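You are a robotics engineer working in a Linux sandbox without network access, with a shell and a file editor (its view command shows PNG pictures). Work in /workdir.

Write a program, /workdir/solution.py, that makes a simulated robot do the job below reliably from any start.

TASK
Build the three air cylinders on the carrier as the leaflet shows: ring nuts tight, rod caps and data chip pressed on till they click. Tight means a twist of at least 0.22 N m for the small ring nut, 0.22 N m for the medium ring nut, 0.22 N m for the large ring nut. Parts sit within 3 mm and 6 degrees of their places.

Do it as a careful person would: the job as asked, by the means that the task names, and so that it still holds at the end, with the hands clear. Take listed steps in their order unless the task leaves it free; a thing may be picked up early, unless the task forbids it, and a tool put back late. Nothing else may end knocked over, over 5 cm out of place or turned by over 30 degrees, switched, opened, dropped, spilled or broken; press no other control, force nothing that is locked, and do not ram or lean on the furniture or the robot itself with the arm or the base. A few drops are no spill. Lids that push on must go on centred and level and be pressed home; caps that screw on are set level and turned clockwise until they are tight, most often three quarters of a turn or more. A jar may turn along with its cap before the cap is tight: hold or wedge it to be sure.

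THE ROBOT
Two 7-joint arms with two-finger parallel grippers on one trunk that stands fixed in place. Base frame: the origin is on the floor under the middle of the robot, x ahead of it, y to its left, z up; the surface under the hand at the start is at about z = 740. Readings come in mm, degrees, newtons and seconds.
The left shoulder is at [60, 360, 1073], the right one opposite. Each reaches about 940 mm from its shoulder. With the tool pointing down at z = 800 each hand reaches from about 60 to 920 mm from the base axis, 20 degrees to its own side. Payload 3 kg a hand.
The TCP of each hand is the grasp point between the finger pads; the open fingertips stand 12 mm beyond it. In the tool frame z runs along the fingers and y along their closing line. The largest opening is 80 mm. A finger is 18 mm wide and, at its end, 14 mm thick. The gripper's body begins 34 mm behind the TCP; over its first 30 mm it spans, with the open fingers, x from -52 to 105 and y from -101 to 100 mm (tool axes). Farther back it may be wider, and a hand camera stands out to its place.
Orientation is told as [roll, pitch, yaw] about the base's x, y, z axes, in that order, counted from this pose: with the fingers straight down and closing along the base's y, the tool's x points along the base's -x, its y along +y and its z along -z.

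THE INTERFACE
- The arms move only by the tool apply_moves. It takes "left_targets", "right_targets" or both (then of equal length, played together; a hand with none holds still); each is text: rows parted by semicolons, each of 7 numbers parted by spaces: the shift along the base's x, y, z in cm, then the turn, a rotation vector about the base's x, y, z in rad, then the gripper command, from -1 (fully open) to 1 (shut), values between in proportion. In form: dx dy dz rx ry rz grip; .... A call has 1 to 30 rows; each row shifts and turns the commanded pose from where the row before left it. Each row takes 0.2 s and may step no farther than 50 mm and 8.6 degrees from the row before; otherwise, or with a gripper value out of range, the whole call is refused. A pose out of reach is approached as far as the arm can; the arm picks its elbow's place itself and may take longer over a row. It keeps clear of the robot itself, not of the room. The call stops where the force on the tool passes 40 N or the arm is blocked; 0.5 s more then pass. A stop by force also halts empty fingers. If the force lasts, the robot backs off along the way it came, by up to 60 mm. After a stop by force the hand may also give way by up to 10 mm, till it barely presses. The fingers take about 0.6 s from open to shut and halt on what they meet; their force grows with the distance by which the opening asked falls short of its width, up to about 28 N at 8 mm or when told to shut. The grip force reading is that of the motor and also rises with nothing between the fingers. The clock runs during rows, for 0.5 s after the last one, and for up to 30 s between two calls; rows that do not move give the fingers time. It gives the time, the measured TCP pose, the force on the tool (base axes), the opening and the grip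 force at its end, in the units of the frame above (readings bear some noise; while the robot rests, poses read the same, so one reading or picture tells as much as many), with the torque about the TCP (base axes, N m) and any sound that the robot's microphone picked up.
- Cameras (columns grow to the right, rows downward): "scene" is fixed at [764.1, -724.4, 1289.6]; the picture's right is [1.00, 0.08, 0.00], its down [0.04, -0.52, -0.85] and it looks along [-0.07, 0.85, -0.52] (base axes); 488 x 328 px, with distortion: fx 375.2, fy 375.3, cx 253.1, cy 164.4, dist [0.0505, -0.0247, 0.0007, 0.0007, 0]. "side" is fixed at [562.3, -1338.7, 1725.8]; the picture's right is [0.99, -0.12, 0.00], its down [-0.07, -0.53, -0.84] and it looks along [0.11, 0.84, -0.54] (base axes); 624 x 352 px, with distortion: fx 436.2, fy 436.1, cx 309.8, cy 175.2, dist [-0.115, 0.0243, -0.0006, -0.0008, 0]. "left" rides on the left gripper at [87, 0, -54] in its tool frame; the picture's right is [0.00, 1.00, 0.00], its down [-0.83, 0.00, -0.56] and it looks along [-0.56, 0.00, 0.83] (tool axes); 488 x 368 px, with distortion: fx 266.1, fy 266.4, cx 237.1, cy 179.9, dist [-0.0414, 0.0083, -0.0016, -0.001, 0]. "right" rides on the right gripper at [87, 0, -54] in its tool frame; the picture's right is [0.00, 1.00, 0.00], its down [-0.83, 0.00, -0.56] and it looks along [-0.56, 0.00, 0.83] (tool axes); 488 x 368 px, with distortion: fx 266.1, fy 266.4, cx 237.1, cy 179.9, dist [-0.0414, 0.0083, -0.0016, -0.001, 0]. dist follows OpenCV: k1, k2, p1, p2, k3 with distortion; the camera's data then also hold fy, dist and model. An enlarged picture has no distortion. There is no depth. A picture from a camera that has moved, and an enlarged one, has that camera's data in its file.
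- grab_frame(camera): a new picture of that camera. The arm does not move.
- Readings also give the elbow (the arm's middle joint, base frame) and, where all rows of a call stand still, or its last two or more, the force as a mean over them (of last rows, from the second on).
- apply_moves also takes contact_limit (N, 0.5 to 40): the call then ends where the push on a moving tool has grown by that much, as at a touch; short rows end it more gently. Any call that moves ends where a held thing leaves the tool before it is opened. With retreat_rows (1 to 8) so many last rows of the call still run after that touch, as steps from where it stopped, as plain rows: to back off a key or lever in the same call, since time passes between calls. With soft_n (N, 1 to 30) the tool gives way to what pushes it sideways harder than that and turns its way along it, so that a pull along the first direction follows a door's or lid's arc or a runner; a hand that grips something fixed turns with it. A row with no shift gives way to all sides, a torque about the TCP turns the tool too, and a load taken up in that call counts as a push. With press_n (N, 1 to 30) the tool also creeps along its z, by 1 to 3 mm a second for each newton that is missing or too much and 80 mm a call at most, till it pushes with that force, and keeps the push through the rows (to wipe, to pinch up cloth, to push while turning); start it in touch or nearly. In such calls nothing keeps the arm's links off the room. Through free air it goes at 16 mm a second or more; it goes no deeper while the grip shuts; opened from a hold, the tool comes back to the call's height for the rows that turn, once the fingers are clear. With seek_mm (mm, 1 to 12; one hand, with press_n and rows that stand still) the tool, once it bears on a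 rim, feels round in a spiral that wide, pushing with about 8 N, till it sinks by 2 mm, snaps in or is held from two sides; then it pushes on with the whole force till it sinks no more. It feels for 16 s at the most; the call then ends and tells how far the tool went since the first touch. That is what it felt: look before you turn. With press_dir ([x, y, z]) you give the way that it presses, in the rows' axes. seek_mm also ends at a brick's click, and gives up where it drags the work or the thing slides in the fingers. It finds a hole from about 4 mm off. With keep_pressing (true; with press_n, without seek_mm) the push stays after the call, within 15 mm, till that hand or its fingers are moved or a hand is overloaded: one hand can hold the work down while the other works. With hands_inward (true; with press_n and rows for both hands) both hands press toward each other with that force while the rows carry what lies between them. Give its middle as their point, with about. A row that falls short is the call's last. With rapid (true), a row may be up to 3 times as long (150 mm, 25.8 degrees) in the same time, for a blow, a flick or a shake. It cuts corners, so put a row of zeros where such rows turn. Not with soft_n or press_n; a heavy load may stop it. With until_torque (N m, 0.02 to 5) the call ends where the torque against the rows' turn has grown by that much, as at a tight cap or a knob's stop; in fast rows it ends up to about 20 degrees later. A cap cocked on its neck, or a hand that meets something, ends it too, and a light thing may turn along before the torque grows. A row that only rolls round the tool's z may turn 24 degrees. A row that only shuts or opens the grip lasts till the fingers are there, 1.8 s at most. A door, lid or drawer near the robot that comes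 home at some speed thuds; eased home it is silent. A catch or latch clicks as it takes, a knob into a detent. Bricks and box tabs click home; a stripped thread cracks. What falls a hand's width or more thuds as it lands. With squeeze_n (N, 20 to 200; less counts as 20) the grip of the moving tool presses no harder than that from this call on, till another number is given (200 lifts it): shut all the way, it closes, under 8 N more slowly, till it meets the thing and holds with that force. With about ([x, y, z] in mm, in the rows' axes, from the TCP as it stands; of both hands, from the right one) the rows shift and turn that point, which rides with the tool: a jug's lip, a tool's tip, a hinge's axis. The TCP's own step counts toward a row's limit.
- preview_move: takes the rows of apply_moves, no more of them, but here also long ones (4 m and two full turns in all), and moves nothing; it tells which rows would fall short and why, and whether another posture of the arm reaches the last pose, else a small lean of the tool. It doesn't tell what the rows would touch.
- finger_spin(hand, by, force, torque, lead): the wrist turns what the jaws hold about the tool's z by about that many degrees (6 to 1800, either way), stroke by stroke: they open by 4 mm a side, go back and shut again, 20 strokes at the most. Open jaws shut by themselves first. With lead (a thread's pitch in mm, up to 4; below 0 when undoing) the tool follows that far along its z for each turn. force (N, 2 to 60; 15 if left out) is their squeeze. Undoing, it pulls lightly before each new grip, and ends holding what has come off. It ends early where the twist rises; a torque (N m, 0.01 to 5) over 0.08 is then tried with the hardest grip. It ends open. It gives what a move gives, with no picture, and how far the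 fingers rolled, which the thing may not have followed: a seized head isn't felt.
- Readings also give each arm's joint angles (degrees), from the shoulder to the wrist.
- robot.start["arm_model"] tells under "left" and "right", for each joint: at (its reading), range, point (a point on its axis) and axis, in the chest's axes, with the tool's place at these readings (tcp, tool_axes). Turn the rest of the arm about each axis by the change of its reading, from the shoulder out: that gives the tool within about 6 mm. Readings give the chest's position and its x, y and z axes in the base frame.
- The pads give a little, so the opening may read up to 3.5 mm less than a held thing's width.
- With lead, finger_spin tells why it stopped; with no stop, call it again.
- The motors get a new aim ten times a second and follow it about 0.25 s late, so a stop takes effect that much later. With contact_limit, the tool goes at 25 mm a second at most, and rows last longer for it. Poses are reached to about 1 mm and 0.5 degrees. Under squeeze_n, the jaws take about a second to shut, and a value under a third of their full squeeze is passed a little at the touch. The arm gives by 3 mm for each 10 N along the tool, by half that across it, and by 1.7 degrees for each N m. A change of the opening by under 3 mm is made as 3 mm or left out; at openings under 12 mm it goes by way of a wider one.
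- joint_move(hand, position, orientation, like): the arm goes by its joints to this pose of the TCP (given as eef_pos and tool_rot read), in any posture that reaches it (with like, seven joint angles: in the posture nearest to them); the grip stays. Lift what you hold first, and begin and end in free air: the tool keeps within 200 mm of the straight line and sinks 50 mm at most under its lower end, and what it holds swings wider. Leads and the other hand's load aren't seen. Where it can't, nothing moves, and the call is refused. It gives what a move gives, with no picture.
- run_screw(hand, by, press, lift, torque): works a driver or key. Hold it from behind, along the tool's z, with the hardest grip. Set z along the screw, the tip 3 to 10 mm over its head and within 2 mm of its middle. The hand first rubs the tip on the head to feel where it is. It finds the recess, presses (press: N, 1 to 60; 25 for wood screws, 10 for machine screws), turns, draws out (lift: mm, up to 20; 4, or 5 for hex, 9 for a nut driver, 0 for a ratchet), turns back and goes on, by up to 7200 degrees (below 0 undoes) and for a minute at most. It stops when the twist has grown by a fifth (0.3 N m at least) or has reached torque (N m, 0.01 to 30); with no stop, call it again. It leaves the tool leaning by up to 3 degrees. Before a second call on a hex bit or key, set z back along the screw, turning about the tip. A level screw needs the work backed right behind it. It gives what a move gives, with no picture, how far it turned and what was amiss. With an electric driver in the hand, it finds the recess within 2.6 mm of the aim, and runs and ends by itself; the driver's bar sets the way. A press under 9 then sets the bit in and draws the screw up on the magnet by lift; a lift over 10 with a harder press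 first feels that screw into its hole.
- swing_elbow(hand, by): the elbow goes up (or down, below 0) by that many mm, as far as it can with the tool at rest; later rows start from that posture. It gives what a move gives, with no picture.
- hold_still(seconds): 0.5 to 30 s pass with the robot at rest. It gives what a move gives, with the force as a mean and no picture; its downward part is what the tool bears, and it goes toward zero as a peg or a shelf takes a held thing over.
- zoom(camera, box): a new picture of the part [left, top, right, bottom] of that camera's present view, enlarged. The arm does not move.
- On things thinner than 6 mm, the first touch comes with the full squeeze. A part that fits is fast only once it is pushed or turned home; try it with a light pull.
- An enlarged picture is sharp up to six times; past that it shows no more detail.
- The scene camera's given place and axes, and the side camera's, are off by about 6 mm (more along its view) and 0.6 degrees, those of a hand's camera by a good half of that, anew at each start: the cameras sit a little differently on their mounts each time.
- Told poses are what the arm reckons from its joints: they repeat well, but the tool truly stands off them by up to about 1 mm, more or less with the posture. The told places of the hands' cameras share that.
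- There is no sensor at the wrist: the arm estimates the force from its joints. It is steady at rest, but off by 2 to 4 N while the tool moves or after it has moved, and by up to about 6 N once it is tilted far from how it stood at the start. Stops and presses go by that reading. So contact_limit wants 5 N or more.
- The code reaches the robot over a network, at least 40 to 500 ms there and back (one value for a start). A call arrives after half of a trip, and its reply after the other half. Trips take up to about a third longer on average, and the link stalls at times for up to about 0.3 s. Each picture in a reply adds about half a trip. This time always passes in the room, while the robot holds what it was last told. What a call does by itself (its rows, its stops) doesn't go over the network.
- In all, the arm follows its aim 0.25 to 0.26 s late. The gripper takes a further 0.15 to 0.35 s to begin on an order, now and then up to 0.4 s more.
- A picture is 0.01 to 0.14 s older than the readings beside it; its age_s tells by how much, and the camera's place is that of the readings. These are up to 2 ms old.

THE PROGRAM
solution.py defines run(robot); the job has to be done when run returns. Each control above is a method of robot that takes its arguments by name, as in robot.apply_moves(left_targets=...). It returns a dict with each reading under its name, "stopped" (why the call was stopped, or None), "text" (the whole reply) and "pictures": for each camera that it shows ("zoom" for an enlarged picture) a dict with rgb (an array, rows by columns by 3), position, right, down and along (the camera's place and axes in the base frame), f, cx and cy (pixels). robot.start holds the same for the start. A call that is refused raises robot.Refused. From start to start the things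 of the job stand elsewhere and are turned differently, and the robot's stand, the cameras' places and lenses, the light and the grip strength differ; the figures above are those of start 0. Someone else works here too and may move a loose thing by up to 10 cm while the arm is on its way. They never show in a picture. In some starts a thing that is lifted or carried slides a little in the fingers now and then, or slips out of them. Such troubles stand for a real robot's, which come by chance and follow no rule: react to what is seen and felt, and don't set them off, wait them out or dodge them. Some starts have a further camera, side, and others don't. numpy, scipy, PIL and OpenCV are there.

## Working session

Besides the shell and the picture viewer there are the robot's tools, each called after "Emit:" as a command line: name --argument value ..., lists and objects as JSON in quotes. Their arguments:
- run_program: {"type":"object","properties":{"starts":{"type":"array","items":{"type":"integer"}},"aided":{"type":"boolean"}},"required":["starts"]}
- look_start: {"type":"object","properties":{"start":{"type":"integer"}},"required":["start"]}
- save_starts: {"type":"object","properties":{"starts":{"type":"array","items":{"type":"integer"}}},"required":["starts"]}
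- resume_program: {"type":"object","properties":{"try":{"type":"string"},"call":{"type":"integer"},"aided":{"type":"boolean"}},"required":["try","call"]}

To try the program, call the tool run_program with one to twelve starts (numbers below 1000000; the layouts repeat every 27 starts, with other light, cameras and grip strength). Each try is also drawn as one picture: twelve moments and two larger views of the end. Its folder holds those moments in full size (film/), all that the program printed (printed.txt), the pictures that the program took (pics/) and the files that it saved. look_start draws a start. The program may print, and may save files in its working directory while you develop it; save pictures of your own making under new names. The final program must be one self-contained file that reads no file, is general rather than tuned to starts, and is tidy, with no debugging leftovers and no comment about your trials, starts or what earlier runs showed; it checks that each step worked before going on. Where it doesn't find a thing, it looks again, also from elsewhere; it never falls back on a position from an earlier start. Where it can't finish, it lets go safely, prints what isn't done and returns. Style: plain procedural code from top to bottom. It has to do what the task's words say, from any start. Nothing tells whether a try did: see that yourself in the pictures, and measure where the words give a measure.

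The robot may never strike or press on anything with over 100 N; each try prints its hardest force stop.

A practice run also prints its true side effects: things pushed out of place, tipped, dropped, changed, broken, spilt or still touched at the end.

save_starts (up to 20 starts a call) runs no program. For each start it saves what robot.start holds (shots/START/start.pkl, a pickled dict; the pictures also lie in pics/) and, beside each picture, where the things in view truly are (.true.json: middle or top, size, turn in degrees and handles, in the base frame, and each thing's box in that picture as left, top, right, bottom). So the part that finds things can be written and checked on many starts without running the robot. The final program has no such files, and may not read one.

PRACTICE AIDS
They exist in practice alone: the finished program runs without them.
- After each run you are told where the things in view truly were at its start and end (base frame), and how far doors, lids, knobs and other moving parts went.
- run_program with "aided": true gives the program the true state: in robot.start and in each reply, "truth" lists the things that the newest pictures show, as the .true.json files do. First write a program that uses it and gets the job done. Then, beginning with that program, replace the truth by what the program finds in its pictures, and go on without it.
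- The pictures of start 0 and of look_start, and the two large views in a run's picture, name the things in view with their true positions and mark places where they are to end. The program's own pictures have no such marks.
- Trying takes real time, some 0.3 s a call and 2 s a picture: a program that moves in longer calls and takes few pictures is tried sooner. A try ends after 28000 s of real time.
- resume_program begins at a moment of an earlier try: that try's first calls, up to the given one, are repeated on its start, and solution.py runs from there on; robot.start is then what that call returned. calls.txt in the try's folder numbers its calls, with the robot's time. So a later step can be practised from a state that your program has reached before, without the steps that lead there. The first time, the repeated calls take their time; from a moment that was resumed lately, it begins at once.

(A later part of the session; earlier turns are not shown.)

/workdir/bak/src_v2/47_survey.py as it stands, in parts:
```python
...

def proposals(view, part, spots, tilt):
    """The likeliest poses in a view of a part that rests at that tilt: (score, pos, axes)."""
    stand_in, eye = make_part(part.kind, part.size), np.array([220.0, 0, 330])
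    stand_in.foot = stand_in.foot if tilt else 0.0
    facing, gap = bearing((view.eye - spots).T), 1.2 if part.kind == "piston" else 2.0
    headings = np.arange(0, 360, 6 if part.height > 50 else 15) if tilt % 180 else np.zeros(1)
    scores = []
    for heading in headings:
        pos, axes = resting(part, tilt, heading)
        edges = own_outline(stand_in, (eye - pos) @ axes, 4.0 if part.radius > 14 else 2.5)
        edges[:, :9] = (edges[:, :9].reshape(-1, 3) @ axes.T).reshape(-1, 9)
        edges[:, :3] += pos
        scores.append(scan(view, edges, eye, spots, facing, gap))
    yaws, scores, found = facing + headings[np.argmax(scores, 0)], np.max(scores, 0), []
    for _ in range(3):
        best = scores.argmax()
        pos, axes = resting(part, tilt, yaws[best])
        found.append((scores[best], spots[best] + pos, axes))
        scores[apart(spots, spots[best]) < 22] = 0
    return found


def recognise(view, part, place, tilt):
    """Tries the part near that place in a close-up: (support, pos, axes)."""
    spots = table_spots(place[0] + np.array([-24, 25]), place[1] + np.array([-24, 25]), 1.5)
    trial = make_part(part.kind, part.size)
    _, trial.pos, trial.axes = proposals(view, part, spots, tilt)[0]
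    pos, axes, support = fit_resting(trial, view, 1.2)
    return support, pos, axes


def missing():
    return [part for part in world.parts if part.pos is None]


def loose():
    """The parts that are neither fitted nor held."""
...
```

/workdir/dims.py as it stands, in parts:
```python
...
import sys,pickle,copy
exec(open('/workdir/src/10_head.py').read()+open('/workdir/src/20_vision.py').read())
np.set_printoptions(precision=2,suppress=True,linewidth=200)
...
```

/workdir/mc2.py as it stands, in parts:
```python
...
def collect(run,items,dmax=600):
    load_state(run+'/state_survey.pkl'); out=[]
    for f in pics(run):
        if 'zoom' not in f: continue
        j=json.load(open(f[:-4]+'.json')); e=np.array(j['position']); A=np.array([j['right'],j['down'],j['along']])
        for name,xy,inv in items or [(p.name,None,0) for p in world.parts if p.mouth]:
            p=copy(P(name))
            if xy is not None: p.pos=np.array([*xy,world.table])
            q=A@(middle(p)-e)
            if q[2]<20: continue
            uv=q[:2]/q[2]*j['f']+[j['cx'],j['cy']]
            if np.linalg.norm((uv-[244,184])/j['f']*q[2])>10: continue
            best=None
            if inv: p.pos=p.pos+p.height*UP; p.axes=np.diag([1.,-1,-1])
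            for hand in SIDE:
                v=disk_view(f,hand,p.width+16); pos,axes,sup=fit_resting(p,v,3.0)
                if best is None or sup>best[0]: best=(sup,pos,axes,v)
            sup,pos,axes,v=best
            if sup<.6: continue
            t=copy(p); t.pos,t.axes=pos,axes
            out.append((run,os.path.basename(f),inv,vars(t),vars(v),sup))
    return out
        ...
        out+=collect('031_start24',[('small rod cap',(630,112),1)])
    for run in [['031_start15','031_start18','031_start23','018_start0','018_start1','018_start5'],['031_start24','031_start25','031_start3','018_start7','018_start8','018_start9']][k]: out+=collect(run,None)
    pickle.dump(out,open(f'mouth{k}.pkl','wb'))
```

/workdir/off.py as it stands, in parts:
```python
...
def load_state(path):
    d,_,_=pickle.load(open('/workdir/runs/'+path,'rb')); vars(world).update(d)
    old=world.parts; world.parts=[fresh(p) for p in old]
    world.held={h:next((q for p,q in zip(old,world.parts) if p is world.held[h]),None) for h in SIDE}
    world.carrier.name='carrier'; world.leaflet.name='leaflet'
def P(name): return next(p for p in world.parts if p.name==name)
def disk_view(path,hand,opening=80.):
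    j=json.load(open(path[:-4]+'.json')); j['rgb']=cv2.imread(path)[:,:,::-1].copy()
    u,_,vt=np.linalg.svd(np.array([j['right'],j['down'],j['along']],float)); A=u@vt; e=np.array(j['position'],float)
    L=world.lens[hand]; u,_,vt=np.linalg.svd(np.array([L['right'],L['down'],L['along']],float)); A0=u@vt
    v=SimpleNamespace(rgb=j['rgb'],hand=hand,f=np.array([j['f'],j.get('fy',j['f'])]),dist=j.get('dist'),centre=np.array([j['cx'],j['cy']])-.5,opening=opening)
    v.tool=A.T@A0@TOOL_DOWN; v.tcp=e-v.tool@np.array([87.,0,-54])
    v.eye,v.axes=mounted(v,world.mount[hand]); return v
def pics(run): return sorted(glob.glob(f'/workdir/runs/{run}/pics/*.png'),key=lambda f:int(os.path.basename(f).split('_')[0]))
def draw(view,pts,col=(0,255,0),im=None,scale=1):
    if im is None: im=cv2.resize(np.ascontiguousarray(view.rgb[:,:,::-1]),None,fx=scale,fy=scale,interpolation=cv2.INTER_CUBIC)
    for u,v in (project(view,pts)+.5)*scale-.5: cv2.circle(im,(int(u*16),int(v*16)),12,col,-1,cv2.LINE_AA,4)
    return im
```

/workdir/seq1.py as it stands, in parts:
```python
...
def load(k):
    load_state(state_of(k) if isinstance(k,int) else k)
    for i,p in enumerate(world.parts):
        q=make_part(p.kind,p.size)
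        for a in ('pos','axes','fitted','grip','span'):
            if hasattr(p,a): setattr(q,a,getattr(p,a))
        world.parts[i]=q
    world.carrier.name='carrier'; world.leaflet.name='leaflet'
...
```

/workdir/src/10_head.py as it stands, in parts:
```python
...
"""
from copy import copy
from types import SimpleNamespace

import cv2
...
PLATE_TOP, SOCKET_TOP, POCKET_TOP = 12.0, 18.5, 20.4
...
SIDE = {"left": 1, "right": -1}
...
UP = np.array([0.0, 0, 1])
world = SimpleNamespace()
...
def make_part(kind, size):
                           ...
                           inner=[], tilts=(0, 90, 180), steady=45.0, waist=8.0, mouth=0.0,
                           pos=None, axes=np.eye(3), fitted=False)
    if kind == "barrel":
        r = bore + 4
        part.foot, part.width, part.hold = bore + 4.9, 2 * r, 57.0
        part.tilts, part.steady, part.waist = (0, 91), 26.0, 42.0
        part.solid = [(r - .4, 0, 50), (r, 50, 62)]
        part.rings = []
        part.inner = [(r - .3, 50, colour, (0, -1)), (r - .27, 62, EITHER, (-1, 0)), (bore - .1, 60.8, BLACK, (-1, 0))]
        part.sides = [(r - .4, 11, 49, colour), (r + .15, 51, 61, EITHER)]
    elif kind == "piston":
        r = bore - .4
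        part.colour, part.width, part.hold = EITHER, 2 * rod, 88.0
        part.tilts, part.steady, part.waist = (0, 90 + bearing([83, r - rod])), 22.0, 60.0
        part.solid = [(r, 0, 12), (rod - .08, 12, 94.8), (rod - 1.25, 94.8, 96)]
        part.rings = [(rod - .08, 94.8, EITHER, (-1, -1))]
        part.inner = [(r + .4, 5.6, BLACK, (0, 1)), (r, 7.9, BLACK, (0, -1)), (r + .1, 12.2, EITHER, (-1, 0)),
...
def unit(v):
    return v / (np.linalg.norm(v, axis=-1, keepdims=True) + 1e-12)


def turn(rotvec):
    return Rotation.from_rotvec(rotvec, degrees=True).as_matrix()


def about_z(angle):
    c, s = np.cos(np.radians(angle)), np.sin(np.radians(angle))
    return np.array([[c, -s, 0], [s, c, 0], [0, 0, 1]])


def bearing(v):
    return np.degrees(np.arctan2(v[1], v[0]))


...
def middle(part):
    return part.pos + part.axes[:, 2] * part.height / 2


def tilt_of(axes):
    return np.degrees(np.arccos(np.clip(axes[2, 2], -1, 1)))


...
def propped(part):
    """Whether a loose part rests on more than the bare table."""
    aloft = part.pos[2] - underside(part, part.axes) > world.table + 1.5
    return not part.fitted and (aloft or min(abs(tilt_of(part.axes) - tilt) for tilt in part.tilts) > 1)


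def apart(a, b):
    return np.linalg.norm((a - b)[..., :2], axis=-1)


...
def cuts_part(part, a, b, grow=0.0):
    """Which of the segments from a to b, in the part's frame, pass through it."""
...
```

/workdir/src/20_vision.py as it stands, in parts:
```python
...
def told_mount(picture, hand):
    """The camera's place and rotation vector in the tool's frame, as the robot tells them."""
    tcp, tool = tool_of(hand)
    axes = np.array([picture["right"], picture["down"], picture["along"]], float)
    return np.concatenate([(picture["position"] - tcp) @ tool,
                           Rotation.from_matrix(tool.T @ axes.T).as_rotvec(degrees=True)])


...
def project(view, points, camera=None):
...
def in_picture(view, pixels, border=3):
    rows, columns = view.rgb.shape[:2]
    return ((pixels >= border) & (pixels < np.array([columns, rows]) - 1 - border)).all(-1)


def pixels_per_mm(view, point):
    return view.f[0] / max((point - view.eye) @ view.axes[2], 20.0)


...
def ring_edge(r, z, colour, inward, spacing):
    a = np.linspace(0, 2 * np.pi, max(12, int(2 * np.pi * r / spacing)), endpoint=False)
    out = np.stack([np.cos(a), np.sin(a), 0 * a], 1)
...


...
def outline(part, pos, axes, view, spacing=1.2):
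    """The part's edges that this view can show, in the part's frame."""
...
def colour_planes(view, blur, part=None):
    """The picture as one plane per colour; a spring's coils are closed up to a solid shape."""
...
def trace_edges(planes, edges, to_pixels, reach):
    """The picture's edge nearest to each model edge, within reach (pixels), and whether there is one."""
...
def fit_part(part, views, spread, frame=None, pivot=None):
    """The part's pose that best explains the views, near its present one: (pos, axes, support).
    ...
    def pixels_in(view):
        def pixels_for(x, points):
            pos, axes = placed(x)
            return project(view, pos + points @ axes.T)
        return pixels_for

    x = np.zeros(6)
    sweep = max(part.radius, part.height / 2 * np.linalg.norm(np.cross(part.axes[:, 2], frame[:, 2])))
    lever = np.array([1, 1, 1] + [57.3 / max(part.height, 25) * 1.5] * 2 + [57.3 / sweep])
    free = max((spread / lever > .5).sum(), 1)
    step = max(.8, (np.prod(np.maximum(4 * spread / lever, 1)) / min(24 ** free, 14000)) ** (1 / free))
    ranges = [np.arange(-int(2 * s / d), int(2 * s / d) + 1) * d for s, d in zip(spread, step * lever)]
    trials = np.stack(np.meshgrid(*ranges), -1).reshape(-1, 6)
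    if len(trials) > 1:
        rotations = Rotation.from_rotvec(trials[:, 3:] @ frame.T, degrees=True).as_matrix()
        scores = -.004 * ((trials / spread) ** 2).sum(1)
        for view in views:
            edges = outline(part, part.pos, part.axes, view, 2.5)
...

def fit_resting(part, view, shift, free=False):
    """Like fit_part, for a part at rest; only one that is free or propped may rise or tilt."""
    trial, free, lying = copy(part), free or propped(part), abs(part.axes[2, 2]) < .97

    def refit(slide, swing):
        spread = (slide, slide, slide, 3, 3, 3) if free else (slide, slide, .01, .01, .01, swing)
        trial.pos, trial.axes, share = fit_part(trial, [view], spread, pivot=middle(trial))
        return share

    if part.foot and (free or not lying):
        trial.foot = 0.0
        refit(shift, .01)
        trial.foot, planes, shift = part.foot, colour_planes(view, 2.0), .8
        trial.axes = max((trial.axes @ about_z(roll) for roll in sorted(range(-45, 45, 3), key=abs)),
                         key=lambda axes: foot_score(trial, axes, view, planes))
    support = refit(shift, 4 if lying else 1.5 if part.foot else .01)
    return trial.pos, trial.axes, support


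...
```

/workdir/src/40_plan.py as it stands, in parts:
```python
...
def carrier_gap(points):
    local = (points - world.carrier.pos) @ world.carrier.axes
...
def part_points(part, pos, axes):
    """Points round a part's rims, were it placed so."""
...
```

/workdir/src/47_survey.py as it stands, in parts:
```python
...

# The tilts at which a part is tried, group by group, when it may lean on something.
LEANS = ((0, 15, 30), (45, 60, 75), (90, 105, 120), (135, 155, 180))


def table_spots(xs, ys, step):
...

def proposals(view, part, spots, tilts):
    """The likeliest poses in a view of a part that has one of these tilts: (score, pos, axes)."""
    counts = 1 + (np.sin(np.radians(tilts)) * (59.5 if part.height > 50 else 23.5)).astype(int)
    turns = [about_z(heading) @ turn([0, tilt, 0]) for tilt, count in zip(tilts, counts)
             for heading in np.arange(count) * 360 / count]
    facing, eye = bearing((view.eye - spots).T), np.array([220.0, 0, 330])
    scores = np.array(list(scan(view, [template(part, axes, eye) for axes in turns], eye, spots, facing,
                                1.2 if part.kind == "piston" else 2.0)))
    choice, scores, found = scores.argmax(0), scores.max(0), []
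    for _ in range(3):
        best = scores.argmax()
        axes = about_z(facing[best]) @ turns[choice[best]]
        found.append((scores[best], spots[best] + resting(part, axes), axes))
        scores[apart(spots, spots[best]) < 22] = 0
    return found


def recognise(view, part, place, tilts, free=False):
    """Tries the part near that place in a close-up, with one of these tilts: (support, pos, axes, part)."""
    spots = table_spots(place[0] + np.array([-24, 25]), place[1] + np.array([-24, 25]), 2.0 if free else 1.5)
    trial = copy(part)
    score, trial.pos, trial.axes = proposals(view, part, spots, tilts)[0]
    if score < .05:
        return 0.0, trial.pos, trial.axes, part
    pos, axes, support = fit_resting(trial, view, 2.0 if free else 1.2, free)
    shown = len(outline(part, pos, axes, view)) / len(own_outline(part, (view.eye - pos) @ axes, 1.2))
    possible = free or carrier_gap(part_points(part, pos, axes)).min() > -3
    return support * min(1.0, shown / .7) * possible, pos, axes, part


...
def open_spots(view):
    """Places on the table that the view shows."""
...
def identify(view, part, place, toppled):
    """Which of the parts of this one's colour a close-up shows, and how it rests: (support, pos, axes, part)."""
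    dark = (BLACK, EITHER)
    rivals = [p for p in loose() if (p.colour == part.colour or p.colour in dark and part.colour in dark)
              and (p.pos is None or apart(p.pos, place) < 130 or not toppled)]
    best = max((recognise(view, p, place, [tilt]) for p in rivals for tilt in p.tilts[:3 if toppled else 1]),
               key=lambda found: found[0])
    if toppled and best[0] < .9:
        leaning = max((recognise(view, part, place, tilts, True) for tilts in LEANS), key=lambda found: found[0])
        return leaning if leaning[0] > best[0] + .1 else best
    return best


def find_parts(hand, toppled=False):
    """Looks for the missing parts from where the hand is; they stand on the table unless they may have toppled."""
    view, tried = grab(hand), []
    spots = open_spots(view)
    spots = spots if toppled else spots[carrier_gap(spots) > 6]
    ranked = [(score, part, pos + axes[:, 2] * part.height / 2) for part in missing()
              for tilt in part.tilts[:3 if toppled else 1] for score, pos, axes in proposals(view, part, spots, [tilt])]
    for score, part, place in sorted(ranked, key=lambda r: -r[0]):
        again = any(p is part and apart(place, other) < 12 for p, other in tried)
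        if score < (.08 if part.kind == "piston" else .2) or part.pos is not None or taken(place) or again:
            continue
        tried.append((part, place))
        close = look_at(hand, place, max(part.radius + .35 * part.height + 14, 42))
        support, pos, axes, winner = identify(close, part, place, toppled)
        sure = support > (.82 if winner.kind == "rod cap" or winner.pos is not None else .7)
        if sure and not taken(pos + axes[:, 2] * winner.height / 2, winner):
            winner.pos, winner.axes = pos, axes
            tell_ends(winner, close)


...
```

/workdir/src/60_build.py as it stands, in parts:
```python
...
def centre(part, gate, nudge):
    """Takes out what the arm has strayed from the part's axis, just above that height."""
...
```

View /tmp/m.png

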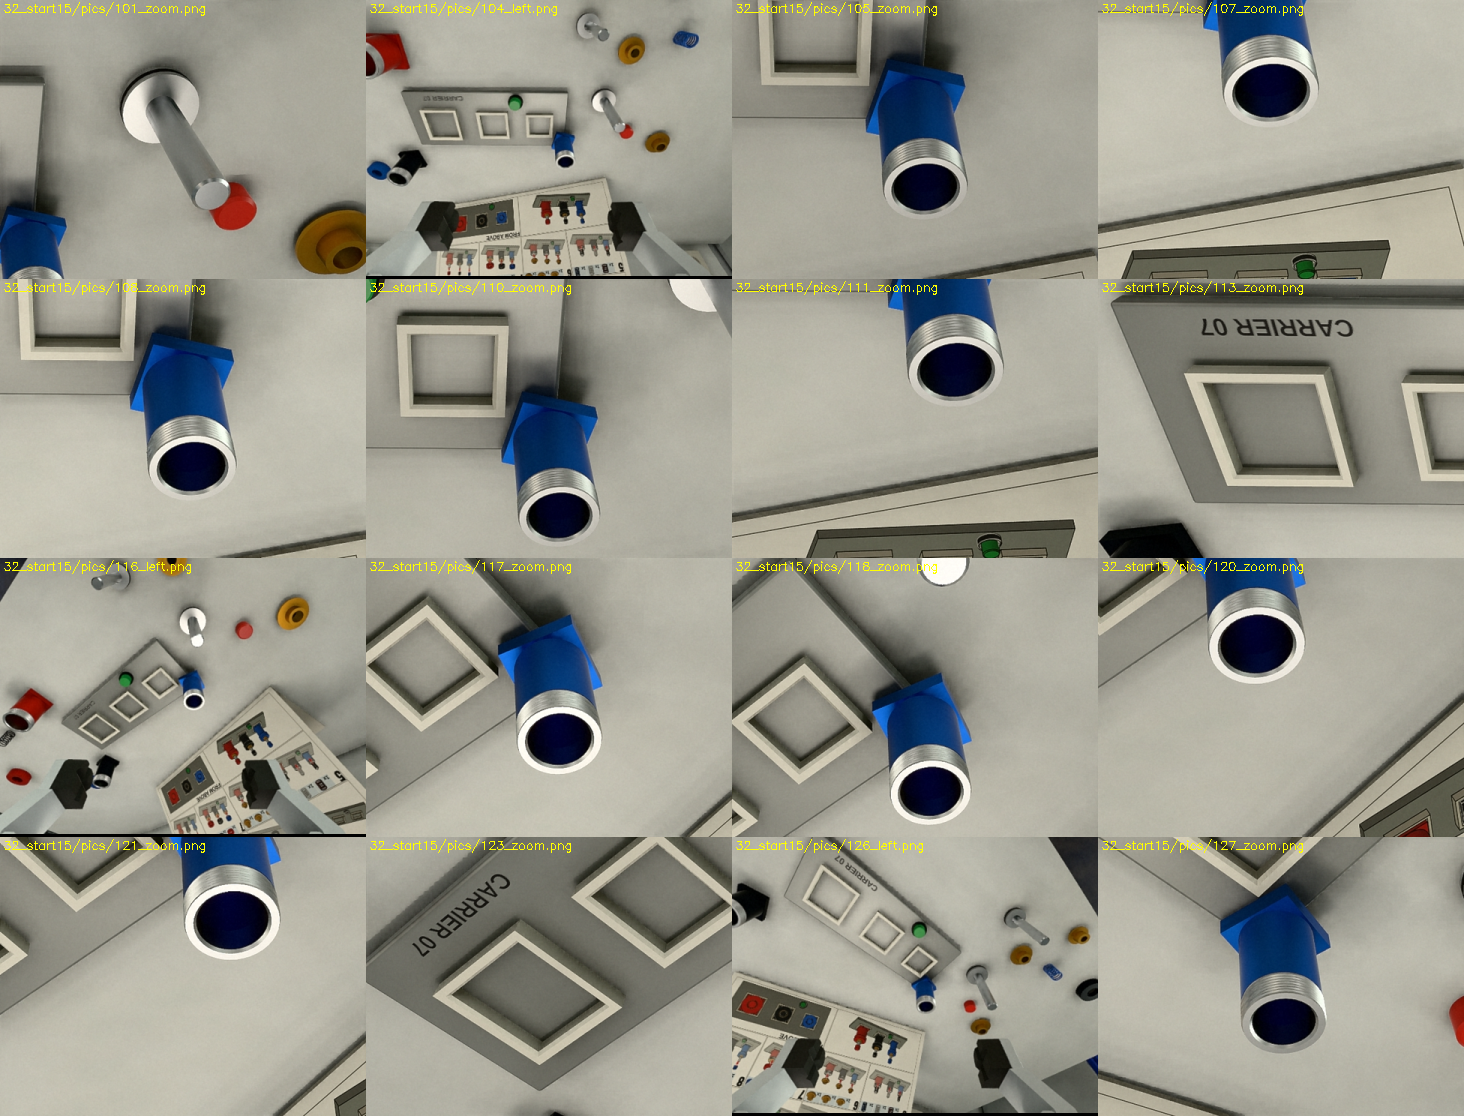

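```bash
cd /workdir && python3 - <<'EOF'
s=open('src/20_vision.py').read()
s=s.replace("""    lever = np.array([1, 1, 1] + [57.3 / max(part.height, 25) * 1.5] * 2 + [57.3 / sweep])
""","""    oblique = np.linalg.norm(np.cross(unit(middle(part) - views[0].eye), frame[:, 2]))
    lever = np.array([1, 1, 1 if oblique > .1 else 10] + [57.3 / max(part.height, 25) * 1.5] * 2 + [57.3 / sweep])
""")
a=s.index('def fit_resting('); b=s.index("    if part.foot and (free or not lying):")
s=s[:a]+'''def fit_resting(part, view, shift, free=False):
    """Like fit_part, for a part at rest; only one that is free or propped may rise or tilt."""
    trial, free, lying = copy(part), free or propped(part), abs(part.axes[2, 2]) < .97
    sight = unit(middle(part) - view.eye)
    across = unit(np.cross(view.axes[1], sight))
    frame = np.array([across, np.cross(sight, across), sight]).T if free else None

    def refit(slide, swing):
        spread = (slide, slide, 10, 4, 4, 3) if free else (slide, slide, .01, .01, .01, swing)
        trial.pos, trial.axes, share = fit_part(trial, [view], spread, frame, middle(trial))
        return share

'''+s[b:]
open('src/20_vision.py','w').write(s)
EOF
cat > rec1.py <<'EOF'
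exec(open('/workdir/off.py').read())
def aim_point(v,z): 
    d=unit(np.array([(244-v.centre[0])/v.f[0],(184-v.centre[1])/v.f[1],1])@v.axes); return v.eye+d*(z-v.eye[2])/d[2]
def test(state,name,files,hand):
    load_state(state); part=P(name); part.pos=None; ims=[]
    for p in world.parts:
        if p.pos is not None and p.pos[0]<400: p.pos=None; p.fitted=True
    for f in files:
        v=disk_view(f,hand); t=time.time()
        place=aim_point(v,world.table+25)
        sup,pos,axes,w=identify(v,part,place,True)
        print(os.path.basename(f),w.name,f'{sup:.2f}',pos+axes[:,2]*w.height/2,f'tilt {tilt_of(axes):.0f} hd {bearing(axes[:,2]):.0f} {time.time()-t:.1f}s',flush=True)
        ims.append(draw(v,pos+outline(w,pos,axes,v)[:,:3]@axes.T))
    return ims
if __name__=='__main__':
    ims=test('031_start15/state_lost80.pkl','small barrel',[f'runs/032_start15/pics/{n}_zoom.png' for n in (105,108,110,117,118,127)],'left')
    cv2.imwrite('/tmp/m.png',np.vstack([np.hstack(ims[:3]),np.hstack(ims[3:6])]))
EOF
python3 rec1.py
```

```text
105_zoom.png small barrel 0.45 [798.17 286.48 779.06] tilt 9 hd 12 4.1s
108_zoom.png small barrel 0.45 [797.51 286.25 779.61] tilt 9 hd 12 3.8s
110_zoom.png small barrel 0.48 [797.06 286.17 779.87] tilt 10 hd 13 4.4s
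117_zoom.png small barrel 0.84 [800.85 285.86 783.08] tilt 0 hd 82 4.3s
118_zoom.png small barrel 0.45 [799.02 284.87 775.67] tilt 10 hd -12 4.3s
127_zoom.png small barrel 0.96 [799.98 287.49 783.53] tilt 0 hd -83 4.5s
```

```bash
cd /workdir && python3 - <<'EOF'
s=open('src/47_survey.py').read()
a=s.index('def recognise('); b=s.index("    trial = copy(part)\n    score, trial.pos")
s=s[:a]+'''def recognise(view, part, place, tilts, lift=0.0):
    """Tries the part near that place in a close-up, that far above the table: (support, pos, axes, part).

    With more than one tilt to start from, the part is free to lean any way.
    """
    free = len(tilts) > 1
    x, y, _ = place + (view.eye - place) * lift / (view.eye - place)[2]
    spots = table_spots((x - 24, x + 25), (y - 24, y + 25), 2.0 if free else 1.5) + lift * UP
'''+s[b:]
s=s.replace("""    if toppled and best[0] < .9:
        leaning = max((recognise(view, part, place, tilts, True) for tilts in LEANS), key=lambda found: found[0])
        return leaning if leaning[0] > best[0] + .1 else best
    return best
""","""    lifts = (0, PLATE_TOP, POCKET_TOP) if carrier_gap(place[None] * [1, 1, 0])[0] < 50 else (0,)
    for lift, tilts in product(lifts, LEANS) if toppled else ():
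        if best[0] < .9:
            leaning = recognise(view, part, place, tilts, lift)
            best = leaning if leaning[0] > best[0] + .05 else best
    return best
""")
open('src/47_survey.py','w').write(s)
s=open('src/10_head.py').read()
s=s.replace("from copy import copy\n","from copy import copy\nfrom itertools import product\n")
open('src/10_head.py','w').write(s)
EOF
grep -n "def carrier_gap" -A8 src/40_plan.py | head -3; python3 rec1.py
```

```text
96:def carrier_gap(points):
97-    local = (points - world.carrier.pos) @ world.carrier.axes
98-    blocks = [(PLATE_MIDDLE, PLATE_HALF, PLATE_TOP), (SOCKET, 12.3, SOCKET_TOP)]
105_zoom.png small barrel 0.45 [798.17 286.48 779.06] tilt 9 hd 12 12.0s
108_zoom.png small barrel 0.45 [797.51 286.25 779.61] tilt 9 hd 12 11.6s
110_zoom.png small barrel 0.48 [797.06 286.17 779.87] tilt 10 hd 13 11.7s
117_zoom.png small barrel 0.84 [800.85 285.86 783.08] tilt 0 hd 82 10.6s
118_zoom.png small barrel 0.45 [799.02 284.87 775.67] tilt 10 hd -12 11.6s
127_zoom.png small barrel 0.96 [799.98 287.49 783.53] tilt 0 hd -83 1.4s
```

```bash
cd /workdir && cat > rec2.py <<'EOF'
exec(open('/workdir/rec1.py').read().split("if __name__")[0])
load_state('031_start15/state_lost80.pkl'); part=P('small barrel'); part.pos=None; ims=[]
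for n in (105,118):
    v=disk_view(f'runs/032_start15/pics/{n}_zoom.png','left'); place=aim_point(v,world.table+25)
    t=copy(part); t.pos=np.array([801,286,751.6]); t.axes=about_z(-104)
    pos,axes,sup=fit_resting(t,v,2.0,True); print('from truth',sup,pos,tilt_of(axes),bearing(axes[:,0]))
    ims.append(draw(v,t.pos+outline(t,t.pos,t.axes,v)[:,:3]@t.axes.T)); ims.append(draw(v,pos+outline(t,pos,axes,v)[:,:3]@axes.T))
    for lift in (0,12,20):
        x, y, _ = place + (v.eye - place) * lift / (v.eye - place)[2]
        spots = table_spots((x - 24, x + 25), (y - 24, y + 25), 2.0) + lift * UP
        for tilts in ((0,),(15,),(30,),(45,)):
            sc,t.pos,t.axes=proposals(v,part,spots,tilts)[0]; m=middle(t)
            pos,axes,sup=fit_resting(t,v,2.0,True)
            print(lift,tilts,f'{sc:.2f}',m,'->',f'{sup:.2f}',pos+31*axes[:,2],round(tilt_of(axes)))
            if lift==12 and tilts==(0,): ims.append(draw(v,pos+outline(t,pos,axes,v)[:,:3]@axes.T))
cv2.imwrite('/tmp/m.png',np.vstack([np.hstack(ims[:3]),np.hstack(ims[3:6])]))
EOF
python3 rec2.py
```

```text
from truth 0.9405594405594405 [800.83 287.12 752.17] 0.08974232779034481 -103.68780063549194
0 (0,) 0.68 [811.03 288.13 770.58] -> 0.94 [800.81 287.08 783.19] 0
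0 (15,) 0.68 [801.03 284.13 774.03] -> 0.45 [798.17 286.48 779.06] 9
0 (30,) 0.61 [821.03 288.13 775.13] -> 0.33 [832.46 290.55 757.25] 27
0 (45,) 0.67 [831.03 296.13 773.8 ] -> 0.30 [844.65 299.13 757.95] 47
12 (0,) 0.65 [799.39 286.45 782.58] -> 0.94 [800.81 287.08 783.17] 0
12 (15,) 0.70 [791.39 288.45 786.03] -> 0.46 [797.51 286.35 779.62] 9
12 (30,) 0.65 [809.39 288.45 787.13] -> 0.48 [803.23 287.26 792.5 ] 25
12 (45,) 0.64 [821.39 284.45 785.8 ] -> 0.30 [842.13 290.47 756.16] 39
20 (0,) 0.64 [792.97 285.33 790.58] -> 0.94 [800.82 287.08 783.17] 0
20 (15,) 0.70 [782.97 285.33 794.03] -> 0.47 [796.75 286.18 780.29] 10
20 (30,) 0.61 [802.97 287.33 795.13] -> 0.46 [800.49 287.1  794.68] 24
20 (45,) 0.58 [812.97 293.33 793.8 ] -> 0.30 [812.73 291.85 796.13] 44
from truth 0.8453237410071942 [800.88 285.58 751.95] 0.4310101239821896 -104.36983604012556
0 (0,) 0.72 [806.89 279.95 770.58] -> 0.87 [800.95 285.77 782.9 ] 0
0 (15,) 0.73 [800.89 283.95 774.03] -> 0.45 [799.02 284.87 775.67] 10
0 (30,) 0.66 [790.89 287.95 775.13] -> 0.31 [788.87 290.56 782.3 ] 23
0 (45,) 0.51 [794.89 305.95 773.8 ] -> 0.22 [794.43 306.16 775.67] 47
12 (0,) 0.70 [801.07 283.59 782.58] -> 0.87 [800.96 285.75 782.88] 0
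12 (15,) 0.74 [793.07 291.59 786.03] -> 0.49 [796.99 288.56 782.46] 7
12 (30,) 0.63 [785.07 293.59 787.13] -> 0.29 [787.17 291.42 785.63] 23
12 (45,) 0.52 [793.07 291.59 785.8 ] -> 0.32 [799.64 287.39 777.11] 40
20 (0,) 0.70 [795.2  290.02 790.58] -> 0.84 [800.92 285.81 782.94] 0
20 (15,) 0.77 [787.2  294.02 794.03] -> 0.41 [797.87 287.95 778.34] 10
20 (30,) 0.63 [779.2  296.02 795.13] -> 0.30 [784.78 292.58 790.68] 22
20 (45,) 0.53 [793.2  294.02 793.8 ] -> 0.33 [785.42 297.17 805.73] 47
```

View /tmp/m.png

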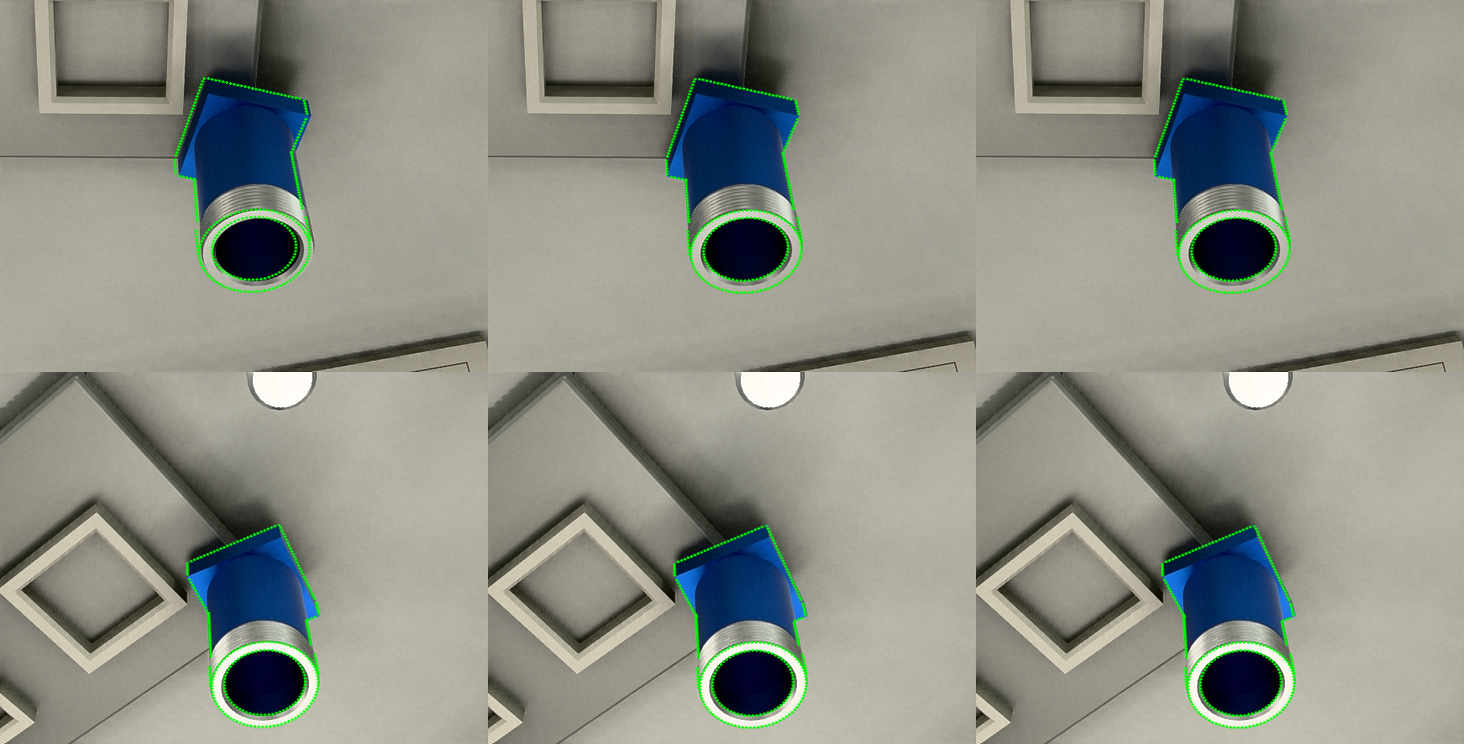

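```bash
cd /workdir && python3 - <<'EOF'
s=open('src/47_survey.py').read()
s=s.replace('''# The tilts at which a part is tried, group by group, when it may lean on something.
LEANS = ((0, 15, 30), (45, 60, 75), (90, 105, 120), (135, 155, 180))
''','''# The tilts from which a part is tried when it may lean on something.
LEANS = (0, 10, 20, 32, 45, 60, 75, 90, 105, 125, 150, 180)
''')
a=s.index('def proposals('); b=s.index("    facing, eye = bearing((view.eye - spots).T)")
s=s[:a]+'''def proposals(view, part, spots, tilt):
    """The likeliest poses in a view of a part that has this tilt: (score, pos, axes)."""
    count = 1 + int(np.sin(np.radians(tilt)) * (59.5 if part.height > 50 else 23.5))
    turns = [about_z(heading) @ turn([0, tilt, 0]) for heading in np.arange(count) * 360 / count]
'''+s[b:]
a=s.index('def recognise('); b=s.index("    pos, axes, support = fit_resting(trial, view, 2.0 if free")
s=s[:a]+'''def recognise(view, part, proposal, free=False):
    """Tries a proposed pose in a close-up: (support, pos, axes, part)."""
    trial = copy(part)
    score, trial.pos, trial.axes = proposal
    if score < .05:
        return 0.0, trial.pos, trial.axes, part
'''+s[b:]
a=s.index('    best = max((recognise(view, p, place'); b=s.index("def find_parts(")
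s=s[:a]+'''    spots = table_spots(place[0] + np.array([-24, 25]), place[1] + np.array([-24, 25]), 1.5)
    best = max((recognise(view, p, proposals(view, p, spots, tilt)[0])
                for p in rivals for tilt in p.tilts[:3 if toppled else 1]), key=lambda found: found[0])
    if toppled and .25 < best[0] < .85:
        leans = sorted((proposals(view, part, spots[::2], tilt)[0] for tilt in LEANS), key=lambda lean: -lean[0])
        for lean in leans[:6]:
            found = recognise(view, part, lean, True) if best[0] < .85 else best
            best = found if found[0] > best[0] + .05 else best
    return best


'''+s[b:]
s=s.replace("proposals(view, part, spots, [tilt])","proposals(view, part, spots, tilt)")
open('src/47_survey.py','w').write(s)
s=open('src/10_head.py').read()
s=s.replace("from itertools import product\n","")
open('src/10_head.py','w').write(s)
EOF
python3 rec1.py
cat > rec3.py <<'EOF'
exec(open('/workdir/rec1.py').read().split("if __name__")[0])
# offset of the colour boundary on standing barrels
for run in ('031_start15','031_start20','018_start0'):
  load_state(run+'/state_survey.pkl')
  for f in pics(run)[:260]:
    if 'zoom' not in f: continue
    j=json.load(open(f[:-4]+'.json')); e=np.array(j['position']); A=np.array([j['right'],j['down'],j['along']])
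    for p in world.parts[1:4]:
        q=A@(middle(p)-e)
        if q[2]<20: continue
        uv=q[:2]/q[2]*j['f']+[j['cx'],j['cy']]
        if np.linalg.norm((uv-[244,184])/j['f']*q[2])>10: continue
        sup,pos,axes,v=max(((lambda r,v:(r[2],r[0],r[1],v))(fit_resting(p,v,3.0),v) for v in [disk_view(f,h,p.width+16) for h in SIDE]),key=lambda x:x[0])
        if sup<.7: continue
        E=ring_edge(p.width/2,50,p.colour,(0,-1),1.2); eye=(v.eye-pos)@axes
        E=E[~cuts_part(p,eye,E[:,:3],-.1)]
        tp=lambda x:project(v,pos+x@axes.T); s=pixels_per_mm(v,middle(p))
        hit,n,ok=trace_edges(colour_planes(v,.7),E,tp,1.5*s)
        d=((hit-tp(E[:,:3]))*n).sum(1)[ok]/s
        print(run,p.name,f'{q[2]:.0f} sup {sup:.2f} n {len(E)} ok {ok.mean():.2f} off',np.percentile(d,[20,50,80]))
EOF
python3 rec3.py
```

```text
105_zoom.png small barrel 0.00 [812.   288.22 770.58] tilt 0 hd 165 0.6s
108_zoom.png small barrel 0.00 [811.51 289.76 770.58] tilt 0 hd -49 0.6s
110_zoom.png small barrel 0.00 [811.56 289.83 770.58] tilt 0 hd -116 0.6s
117_zoom.png small barrel 0.00 [808.   280.9  770.58] tilt 0 hd -113 0.5s
118_zoom.png small barrel 0.00 [807.9  281.03 770.58] tilt 0 hd -49 0.5s
127_zoom.png small barrel 0.00 [809.04 295.87 770.58] tilt 0 hd -128 0.5s
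031_start15 medium barrel 442 sup 0.86 n 53 ok 0.89 off [-0.21 -0.06 -0.01]
031_start15 large barrel 319 sup 0.92 n 61 ok 0.93 off [-0.26 -0.13 -0.07]
031_start15 small barrel 142 sup 0.87 n 41 ok 0.95 off [-0.36 -0.19 -0.12]
031_start15 small barrel 115 sup 0.83 n 41 ok 0.90 off [-0.14 -0.05  0.01]
031_start15 medium barrel 122 sup 0.86 n 49 ok 0.94 off [-0.14  0.01  0.09]
031_start15 large barrel 143 sup 0.82 n 55 ok 0.87 off [-0.24 -0.15 -0.08]
031_start20 large barrel 357 sup 0.89 n 61 ok 0.95 off [-0.35 -0.21 -0.11]
031_start20 medium barrel 403 sup 0.93 n 53 ok 0.94 off [-0.67 -0.51 -0.33]
031_start20 small barrel 359 sup 0.91 n 44 ok 0.86 off [-0.35 -0.21 -0.09]
031_start20 small barrel 375 sup 0.86 n 44 ok 0.89 off [-0.32 -0.26 -0.19]
031_start20 small barrel 143 sup 0.87 n 40 ok 0.88 off [-0.32 -0.23 -0.19]
031_start20 small barrel 115 sup 0.87 n 41 ok 0.85 off [-0.26 -0.16 -0.08]
031_start20 small barrel 335 sup 0.90 n 44 ok 0.84 off [-0.3  -0.25 -0.13]
031_start20 small barrel 141 sup 0.87 n 40 ok 0.88 off [-0.37 -0.28 -0.2 ]
031_start20 small barrel 114 sup 0.87 n 41 ok 0.85 off [-0.25 -0.15 -0.12]
031_start20 medium barrel 142 sup 0.84 n 48 ok 0.90 off [-0.71 -0.5  -0.22]
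031_start20 medium barrel 115 sup 0.83 n 48 ok 0.85 off [-0.55 -0.38 -0.29]
031_start20 large barrel 368 sup 0.86 n 62 ok 0.92 off [-0.33 -0.14 -0.05]
031_start20 large barrel 143 sup 0.82 n 55 ok 0.85 off [-0.45 -0.36 -0.26]
031_start20 large barrel 115 sup 0.78 n 55 ok 0.96 off [-0.34 -0.22 -0.14]
018_start0 medium barrel 415 sup 0.96 n 53 ok 0.92 off [-0.38 -0.28 -0.22]
018_start0 large barrel 370 sup 0.93 n 62 ok 0.94 off [-0.33 -0.21 -0.16]
018_start0 small barrel 365 sup 0.93 n 44 ok 0.89 off [-0.17 -0.05 -0.01]
018_start0 small barrel 142 sup 0.79 n 40 ok 0.88 off [-0.28 -0.17 -0.13]
018_start0 small barrel 113 sup 0.82 n 41 ok 0.90 off [-0.11 -0.    0.05]
018_start0 medium barrel 135 sup 0.86 n 48 ok 0.96 off [-0.54 -0.36 -0.27]
018_start0 large barrel 142 sup 0.86 n 55 ok 0.80 off [-0.18 -0.11 -0.05]
018_start0 large barrel 113 sup 0.86 n 56 ok 0.89 off [-0.02  0.07  0.13]
```

```bash
cd /workdir && python3 - <<'EOF'
s=open('src/47_survey.py').read()
s=s.replace("""    possible = free or carrier_gap(part_points(part, pos, axes)).min() > -3
    return support * min(1.0, shown / .7) * possible, pos, axes, part
""","""    sunk = not free and carrier_gap(part_points(part, pos, axes)).min() < -3
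    return min(support * min(1.0, shown / .7), .5 if sunk else 1.0), pos, axes, part
""")
open('src/47_survey.py','w').write(s)
s=open('src/10_head.py').read()
s=s.replace("part.inner = [(r - .3, 50, colour, (0, -1)),","part.inner = [(r, 50.4, colour, (0, -1)),")
open('src/10_head.py','w').write(s)
EOF
python3 rec1.py
cat > rec4.py <<'EOF'
exec(open('/workdir/rec1.py').read().split("if __name__")[0])
cases=[('031_start15','lost230','large barrel',(677,52,777),277),('031_start20','lost138','medium barrel',(703,-4,768),176),('031_start26','lost108','medium barrel',(675,55,776),136),('031_start18','lost179','small piston',(726,108,761),220)]
run,st,name,T,n0=cases[int(sys.argv[1])]; T=np.array(T,float); ims=[]
load_state(f'{run}/state_{st}.pkl'); part=P(name); part.pos=None
hand='left'; count=0; whole=0
for f in pics(run):
    n=int(os.path.basename(f).split('_')[0])
    if n<n0 or 'scene' in f or 'side' in f: continue
    if 'zoom' not in f:
        hand='left' if 'left' in f else 'right'; v=disk_view(f,hand)
        if whole<3 and in_picture(v,project(v,T)):
            whole+=1; spots=open_spots(v); t=time.time()
            r=[(round(float(sc),2),tilt,round(float(apart(pos+axes[:,2]*part.height/2,T)))) for tilt in part.tilts for sc,pos,axes in proposals(v,part,spots,tilt)]
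            print(os.path.basename(f),sorted(r)[::-1],f'{time.time()-t:.1f}s')
        continue
    v=disk_view(f,hand); place=aim_point(v,T[2]-5)
    if apart(place,T)<28 and count<4:
        count+=1; t=time.time(); sup,pos,axes,w=identify(v,part,place,True)
        print(' ',os.path.basename(f),w.name,f'{sup:.2f}',pos+axes[:,2]*w.height/2-T,f'tilt {tilt_of(axes):.0f} hd {bearing(axes[:,2]):.0f} {time.time()-t:.1f}s',flush=True)
        ims.append(draw(v,pos+outline(w,pos,axes,v)[:,:3]@axes.T))
if ims: cv2.imwrite(f'/tmp/r{sys.argv[1]}.png',np.hstack(ims+[ims[0]*0]*(4-len(ims))))
EOF
(python3 rec4.py 0; python3 rec4.py 1) > /tmp/a.txt & (python3 rec4.py 2; python3 rec4.py 3) > /tmp/b.txt; wait; cat /tmp/a.txt /tmp/b.txt; python3 -c "
import cv2,numpy as np,os
cv2.imwrite('/tmp/m.png',cv2.resize(np.vstack([cv2.imread(f'/tmp/r{i}.png') for i in range(4) if os.path.exists(f'/tmp/r{i}.png')]),None,fx=.75,fy=.75))"
```

```text
105_zoom.png small barrel 0.92 [800.75 287.07 783.25] tilt 0 hd -129 2.8s
108_zoom.png small barrel 0.92 [800.8  286.98 783.16] tilt 0 hd -114 2.8s
110_zoom.png small barrel 0.93 [800.83 287.07 783.12] tilt 0 hd -138 3.4s
117_zoom.png small barrel 0.84 [800.89 285.81 783.  ] tilt 0 hd 81 5.3s
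118_zoom.png small barrel 0.86 [800.9  285.81 782.98] tilt 0 hd 81 2.7s
127_zoom.png small barrel 0.94 [799.91 287.42 783.63] tilt 0 hd -99 2.7s
277_left.png [(0.57, 0, 5), (0.39, 91, 13), (0.32, 91, 233), (0.28, 91, 63), (0.26, 0, 276), (0.25, 0, 47)] 6.9s
  278_zoom.png large barrel 0.89 [-0.98  0.76  2.91] tilt 17 hd 177 4.0s
  281_zoom.png large barrel 0.90 [-0.92  0.76  2.7 ] tilt 17 hd 177 4.6s
285_left.png [(0.56, 0, 5), (0.4, 91, 10), (0.31, 91, 215), (0.3, 91, 105), (0.28, 0, 344), (0.28, 0, 318)] 6.7s
  286_zoom.png large barrel 0.95 [ 0.62 -0.34  0.41] tilt 17 hd 176 4.2s
  289_zoom.png large barrel 0.94 [ 0.6  -0.33  0.44] tilt 17 hd 176 4.1s
292_left.png [(0.53, 0, 8), (0.41, 91, 10), (0.33, 0, 345), (0.33, 0, 298), (0.3, 91, 104), (0.29, 91, 29)] 8.2s
176_right.png [(0.51, 91, 6), (0.43, 0, 141), (0.38, 91, 89), (0.36, 91, 144), (0.3, 0, 161), (0.3, 0, 105)] 7.7s
  177_zoom.png medium barrel 0.86 [ 2.11 -0.77 -2.15] tilt 74 hd 72 2.9s
185_right.png [(0.42, 91, 9), (0.4, 91, 89), (0.39, 91, 45), (0.32, 0, 241), (0.32, 0, 165), (0.3, 0, 192)] 5.6s
  189_zoom.png medium barrel 0.86 [ 0.74 -0.47 -0.63] tilt 74 hd 72 2.8s
195_right.png [(0.55, 91, 2), (0.47, 0, 126), (0.4, 91, 84), (0.36, 91, 29), (0.35, 0, 172), (0.31, 0, 167)] 7.6s
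  196_zoom.png medium barrel 0.78 [ 1.84  0.8  -2.25] tilt 74 hd 72 4.8s
  218_zoom.png medium barrel 0.72 [ 2.02  0.62 -2.53] tilt 75 hd 72 4.7s
136_left.png [(0.62, 0, 8), (0.42, 91, 105), (0.41, 0, 180), (0.38, 91, 44), (0.37, 0, 279), (0.36, 91, 59)] 6.5s
  137_zoom.png medium barrel 0.78 [ 1.06  1.82 -0.29] tilt 15 hd 124 5.9s
  140_zoom.png medium barrel 0.71 [ 1.45 -0.1  -0.06] tilt 19 hd 117 5.4s
145_left.png [(0.54, 0, 5), (0.39, 91, 47), (0.37, 91, 222), (0.37, 91, 28), (0.28, 0, 252), (0.26, 0, 196)] 5.9s
  146_zoom.png medium barrel 0.90 [ 1.85 -1.18  0.58] tilt 21 hd 118 2.9s
152_left.png [(0.48, 0, 8), (0.46, 0, 164), (0.43, 91, 15), (0.39, 91, 29), (0.38, 91, 184), (0.38, 0, 253)] 6.9s
  153_zoom.png medium barrel 0.89 [ 0.46  0.61 -0.01] tilt 18 hd 119 3.6s
227_left.png [(0.48, np.float64(94.88930265456084), 11), (0.37, np.float64(94.88930265456084), 36), (0.35, np.float64(94.88930265456084), 13), (0.25, 0, 41), (0.24, 0, 14), (0.23, 0, 59)] 8.1s
233_left.png [(0.48, np.float64(94.88930265456084), 6), (0.43, np.float64(94.88930265456084), 18), (0.33, np.float64(94.88930265456084), 47), (0.27, 0, 34), (0.25, 0, 306), (0.24, 0, 208)] 6.2s
266_right.png [(0.43, np.float64(94.88930265456084), 15), (0.38, np.float64(94.88930265456084), 63), (0.38, np.float64(94.88930265456084), 41), (0.31, 0, 212), (0.29, 0, 250), (0.26, 0, 281)] 6.1s
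  565_zoom.png small piston 0.18 [-0.59 33.02 26.94] tilt 0 hd 34 0.5s
```

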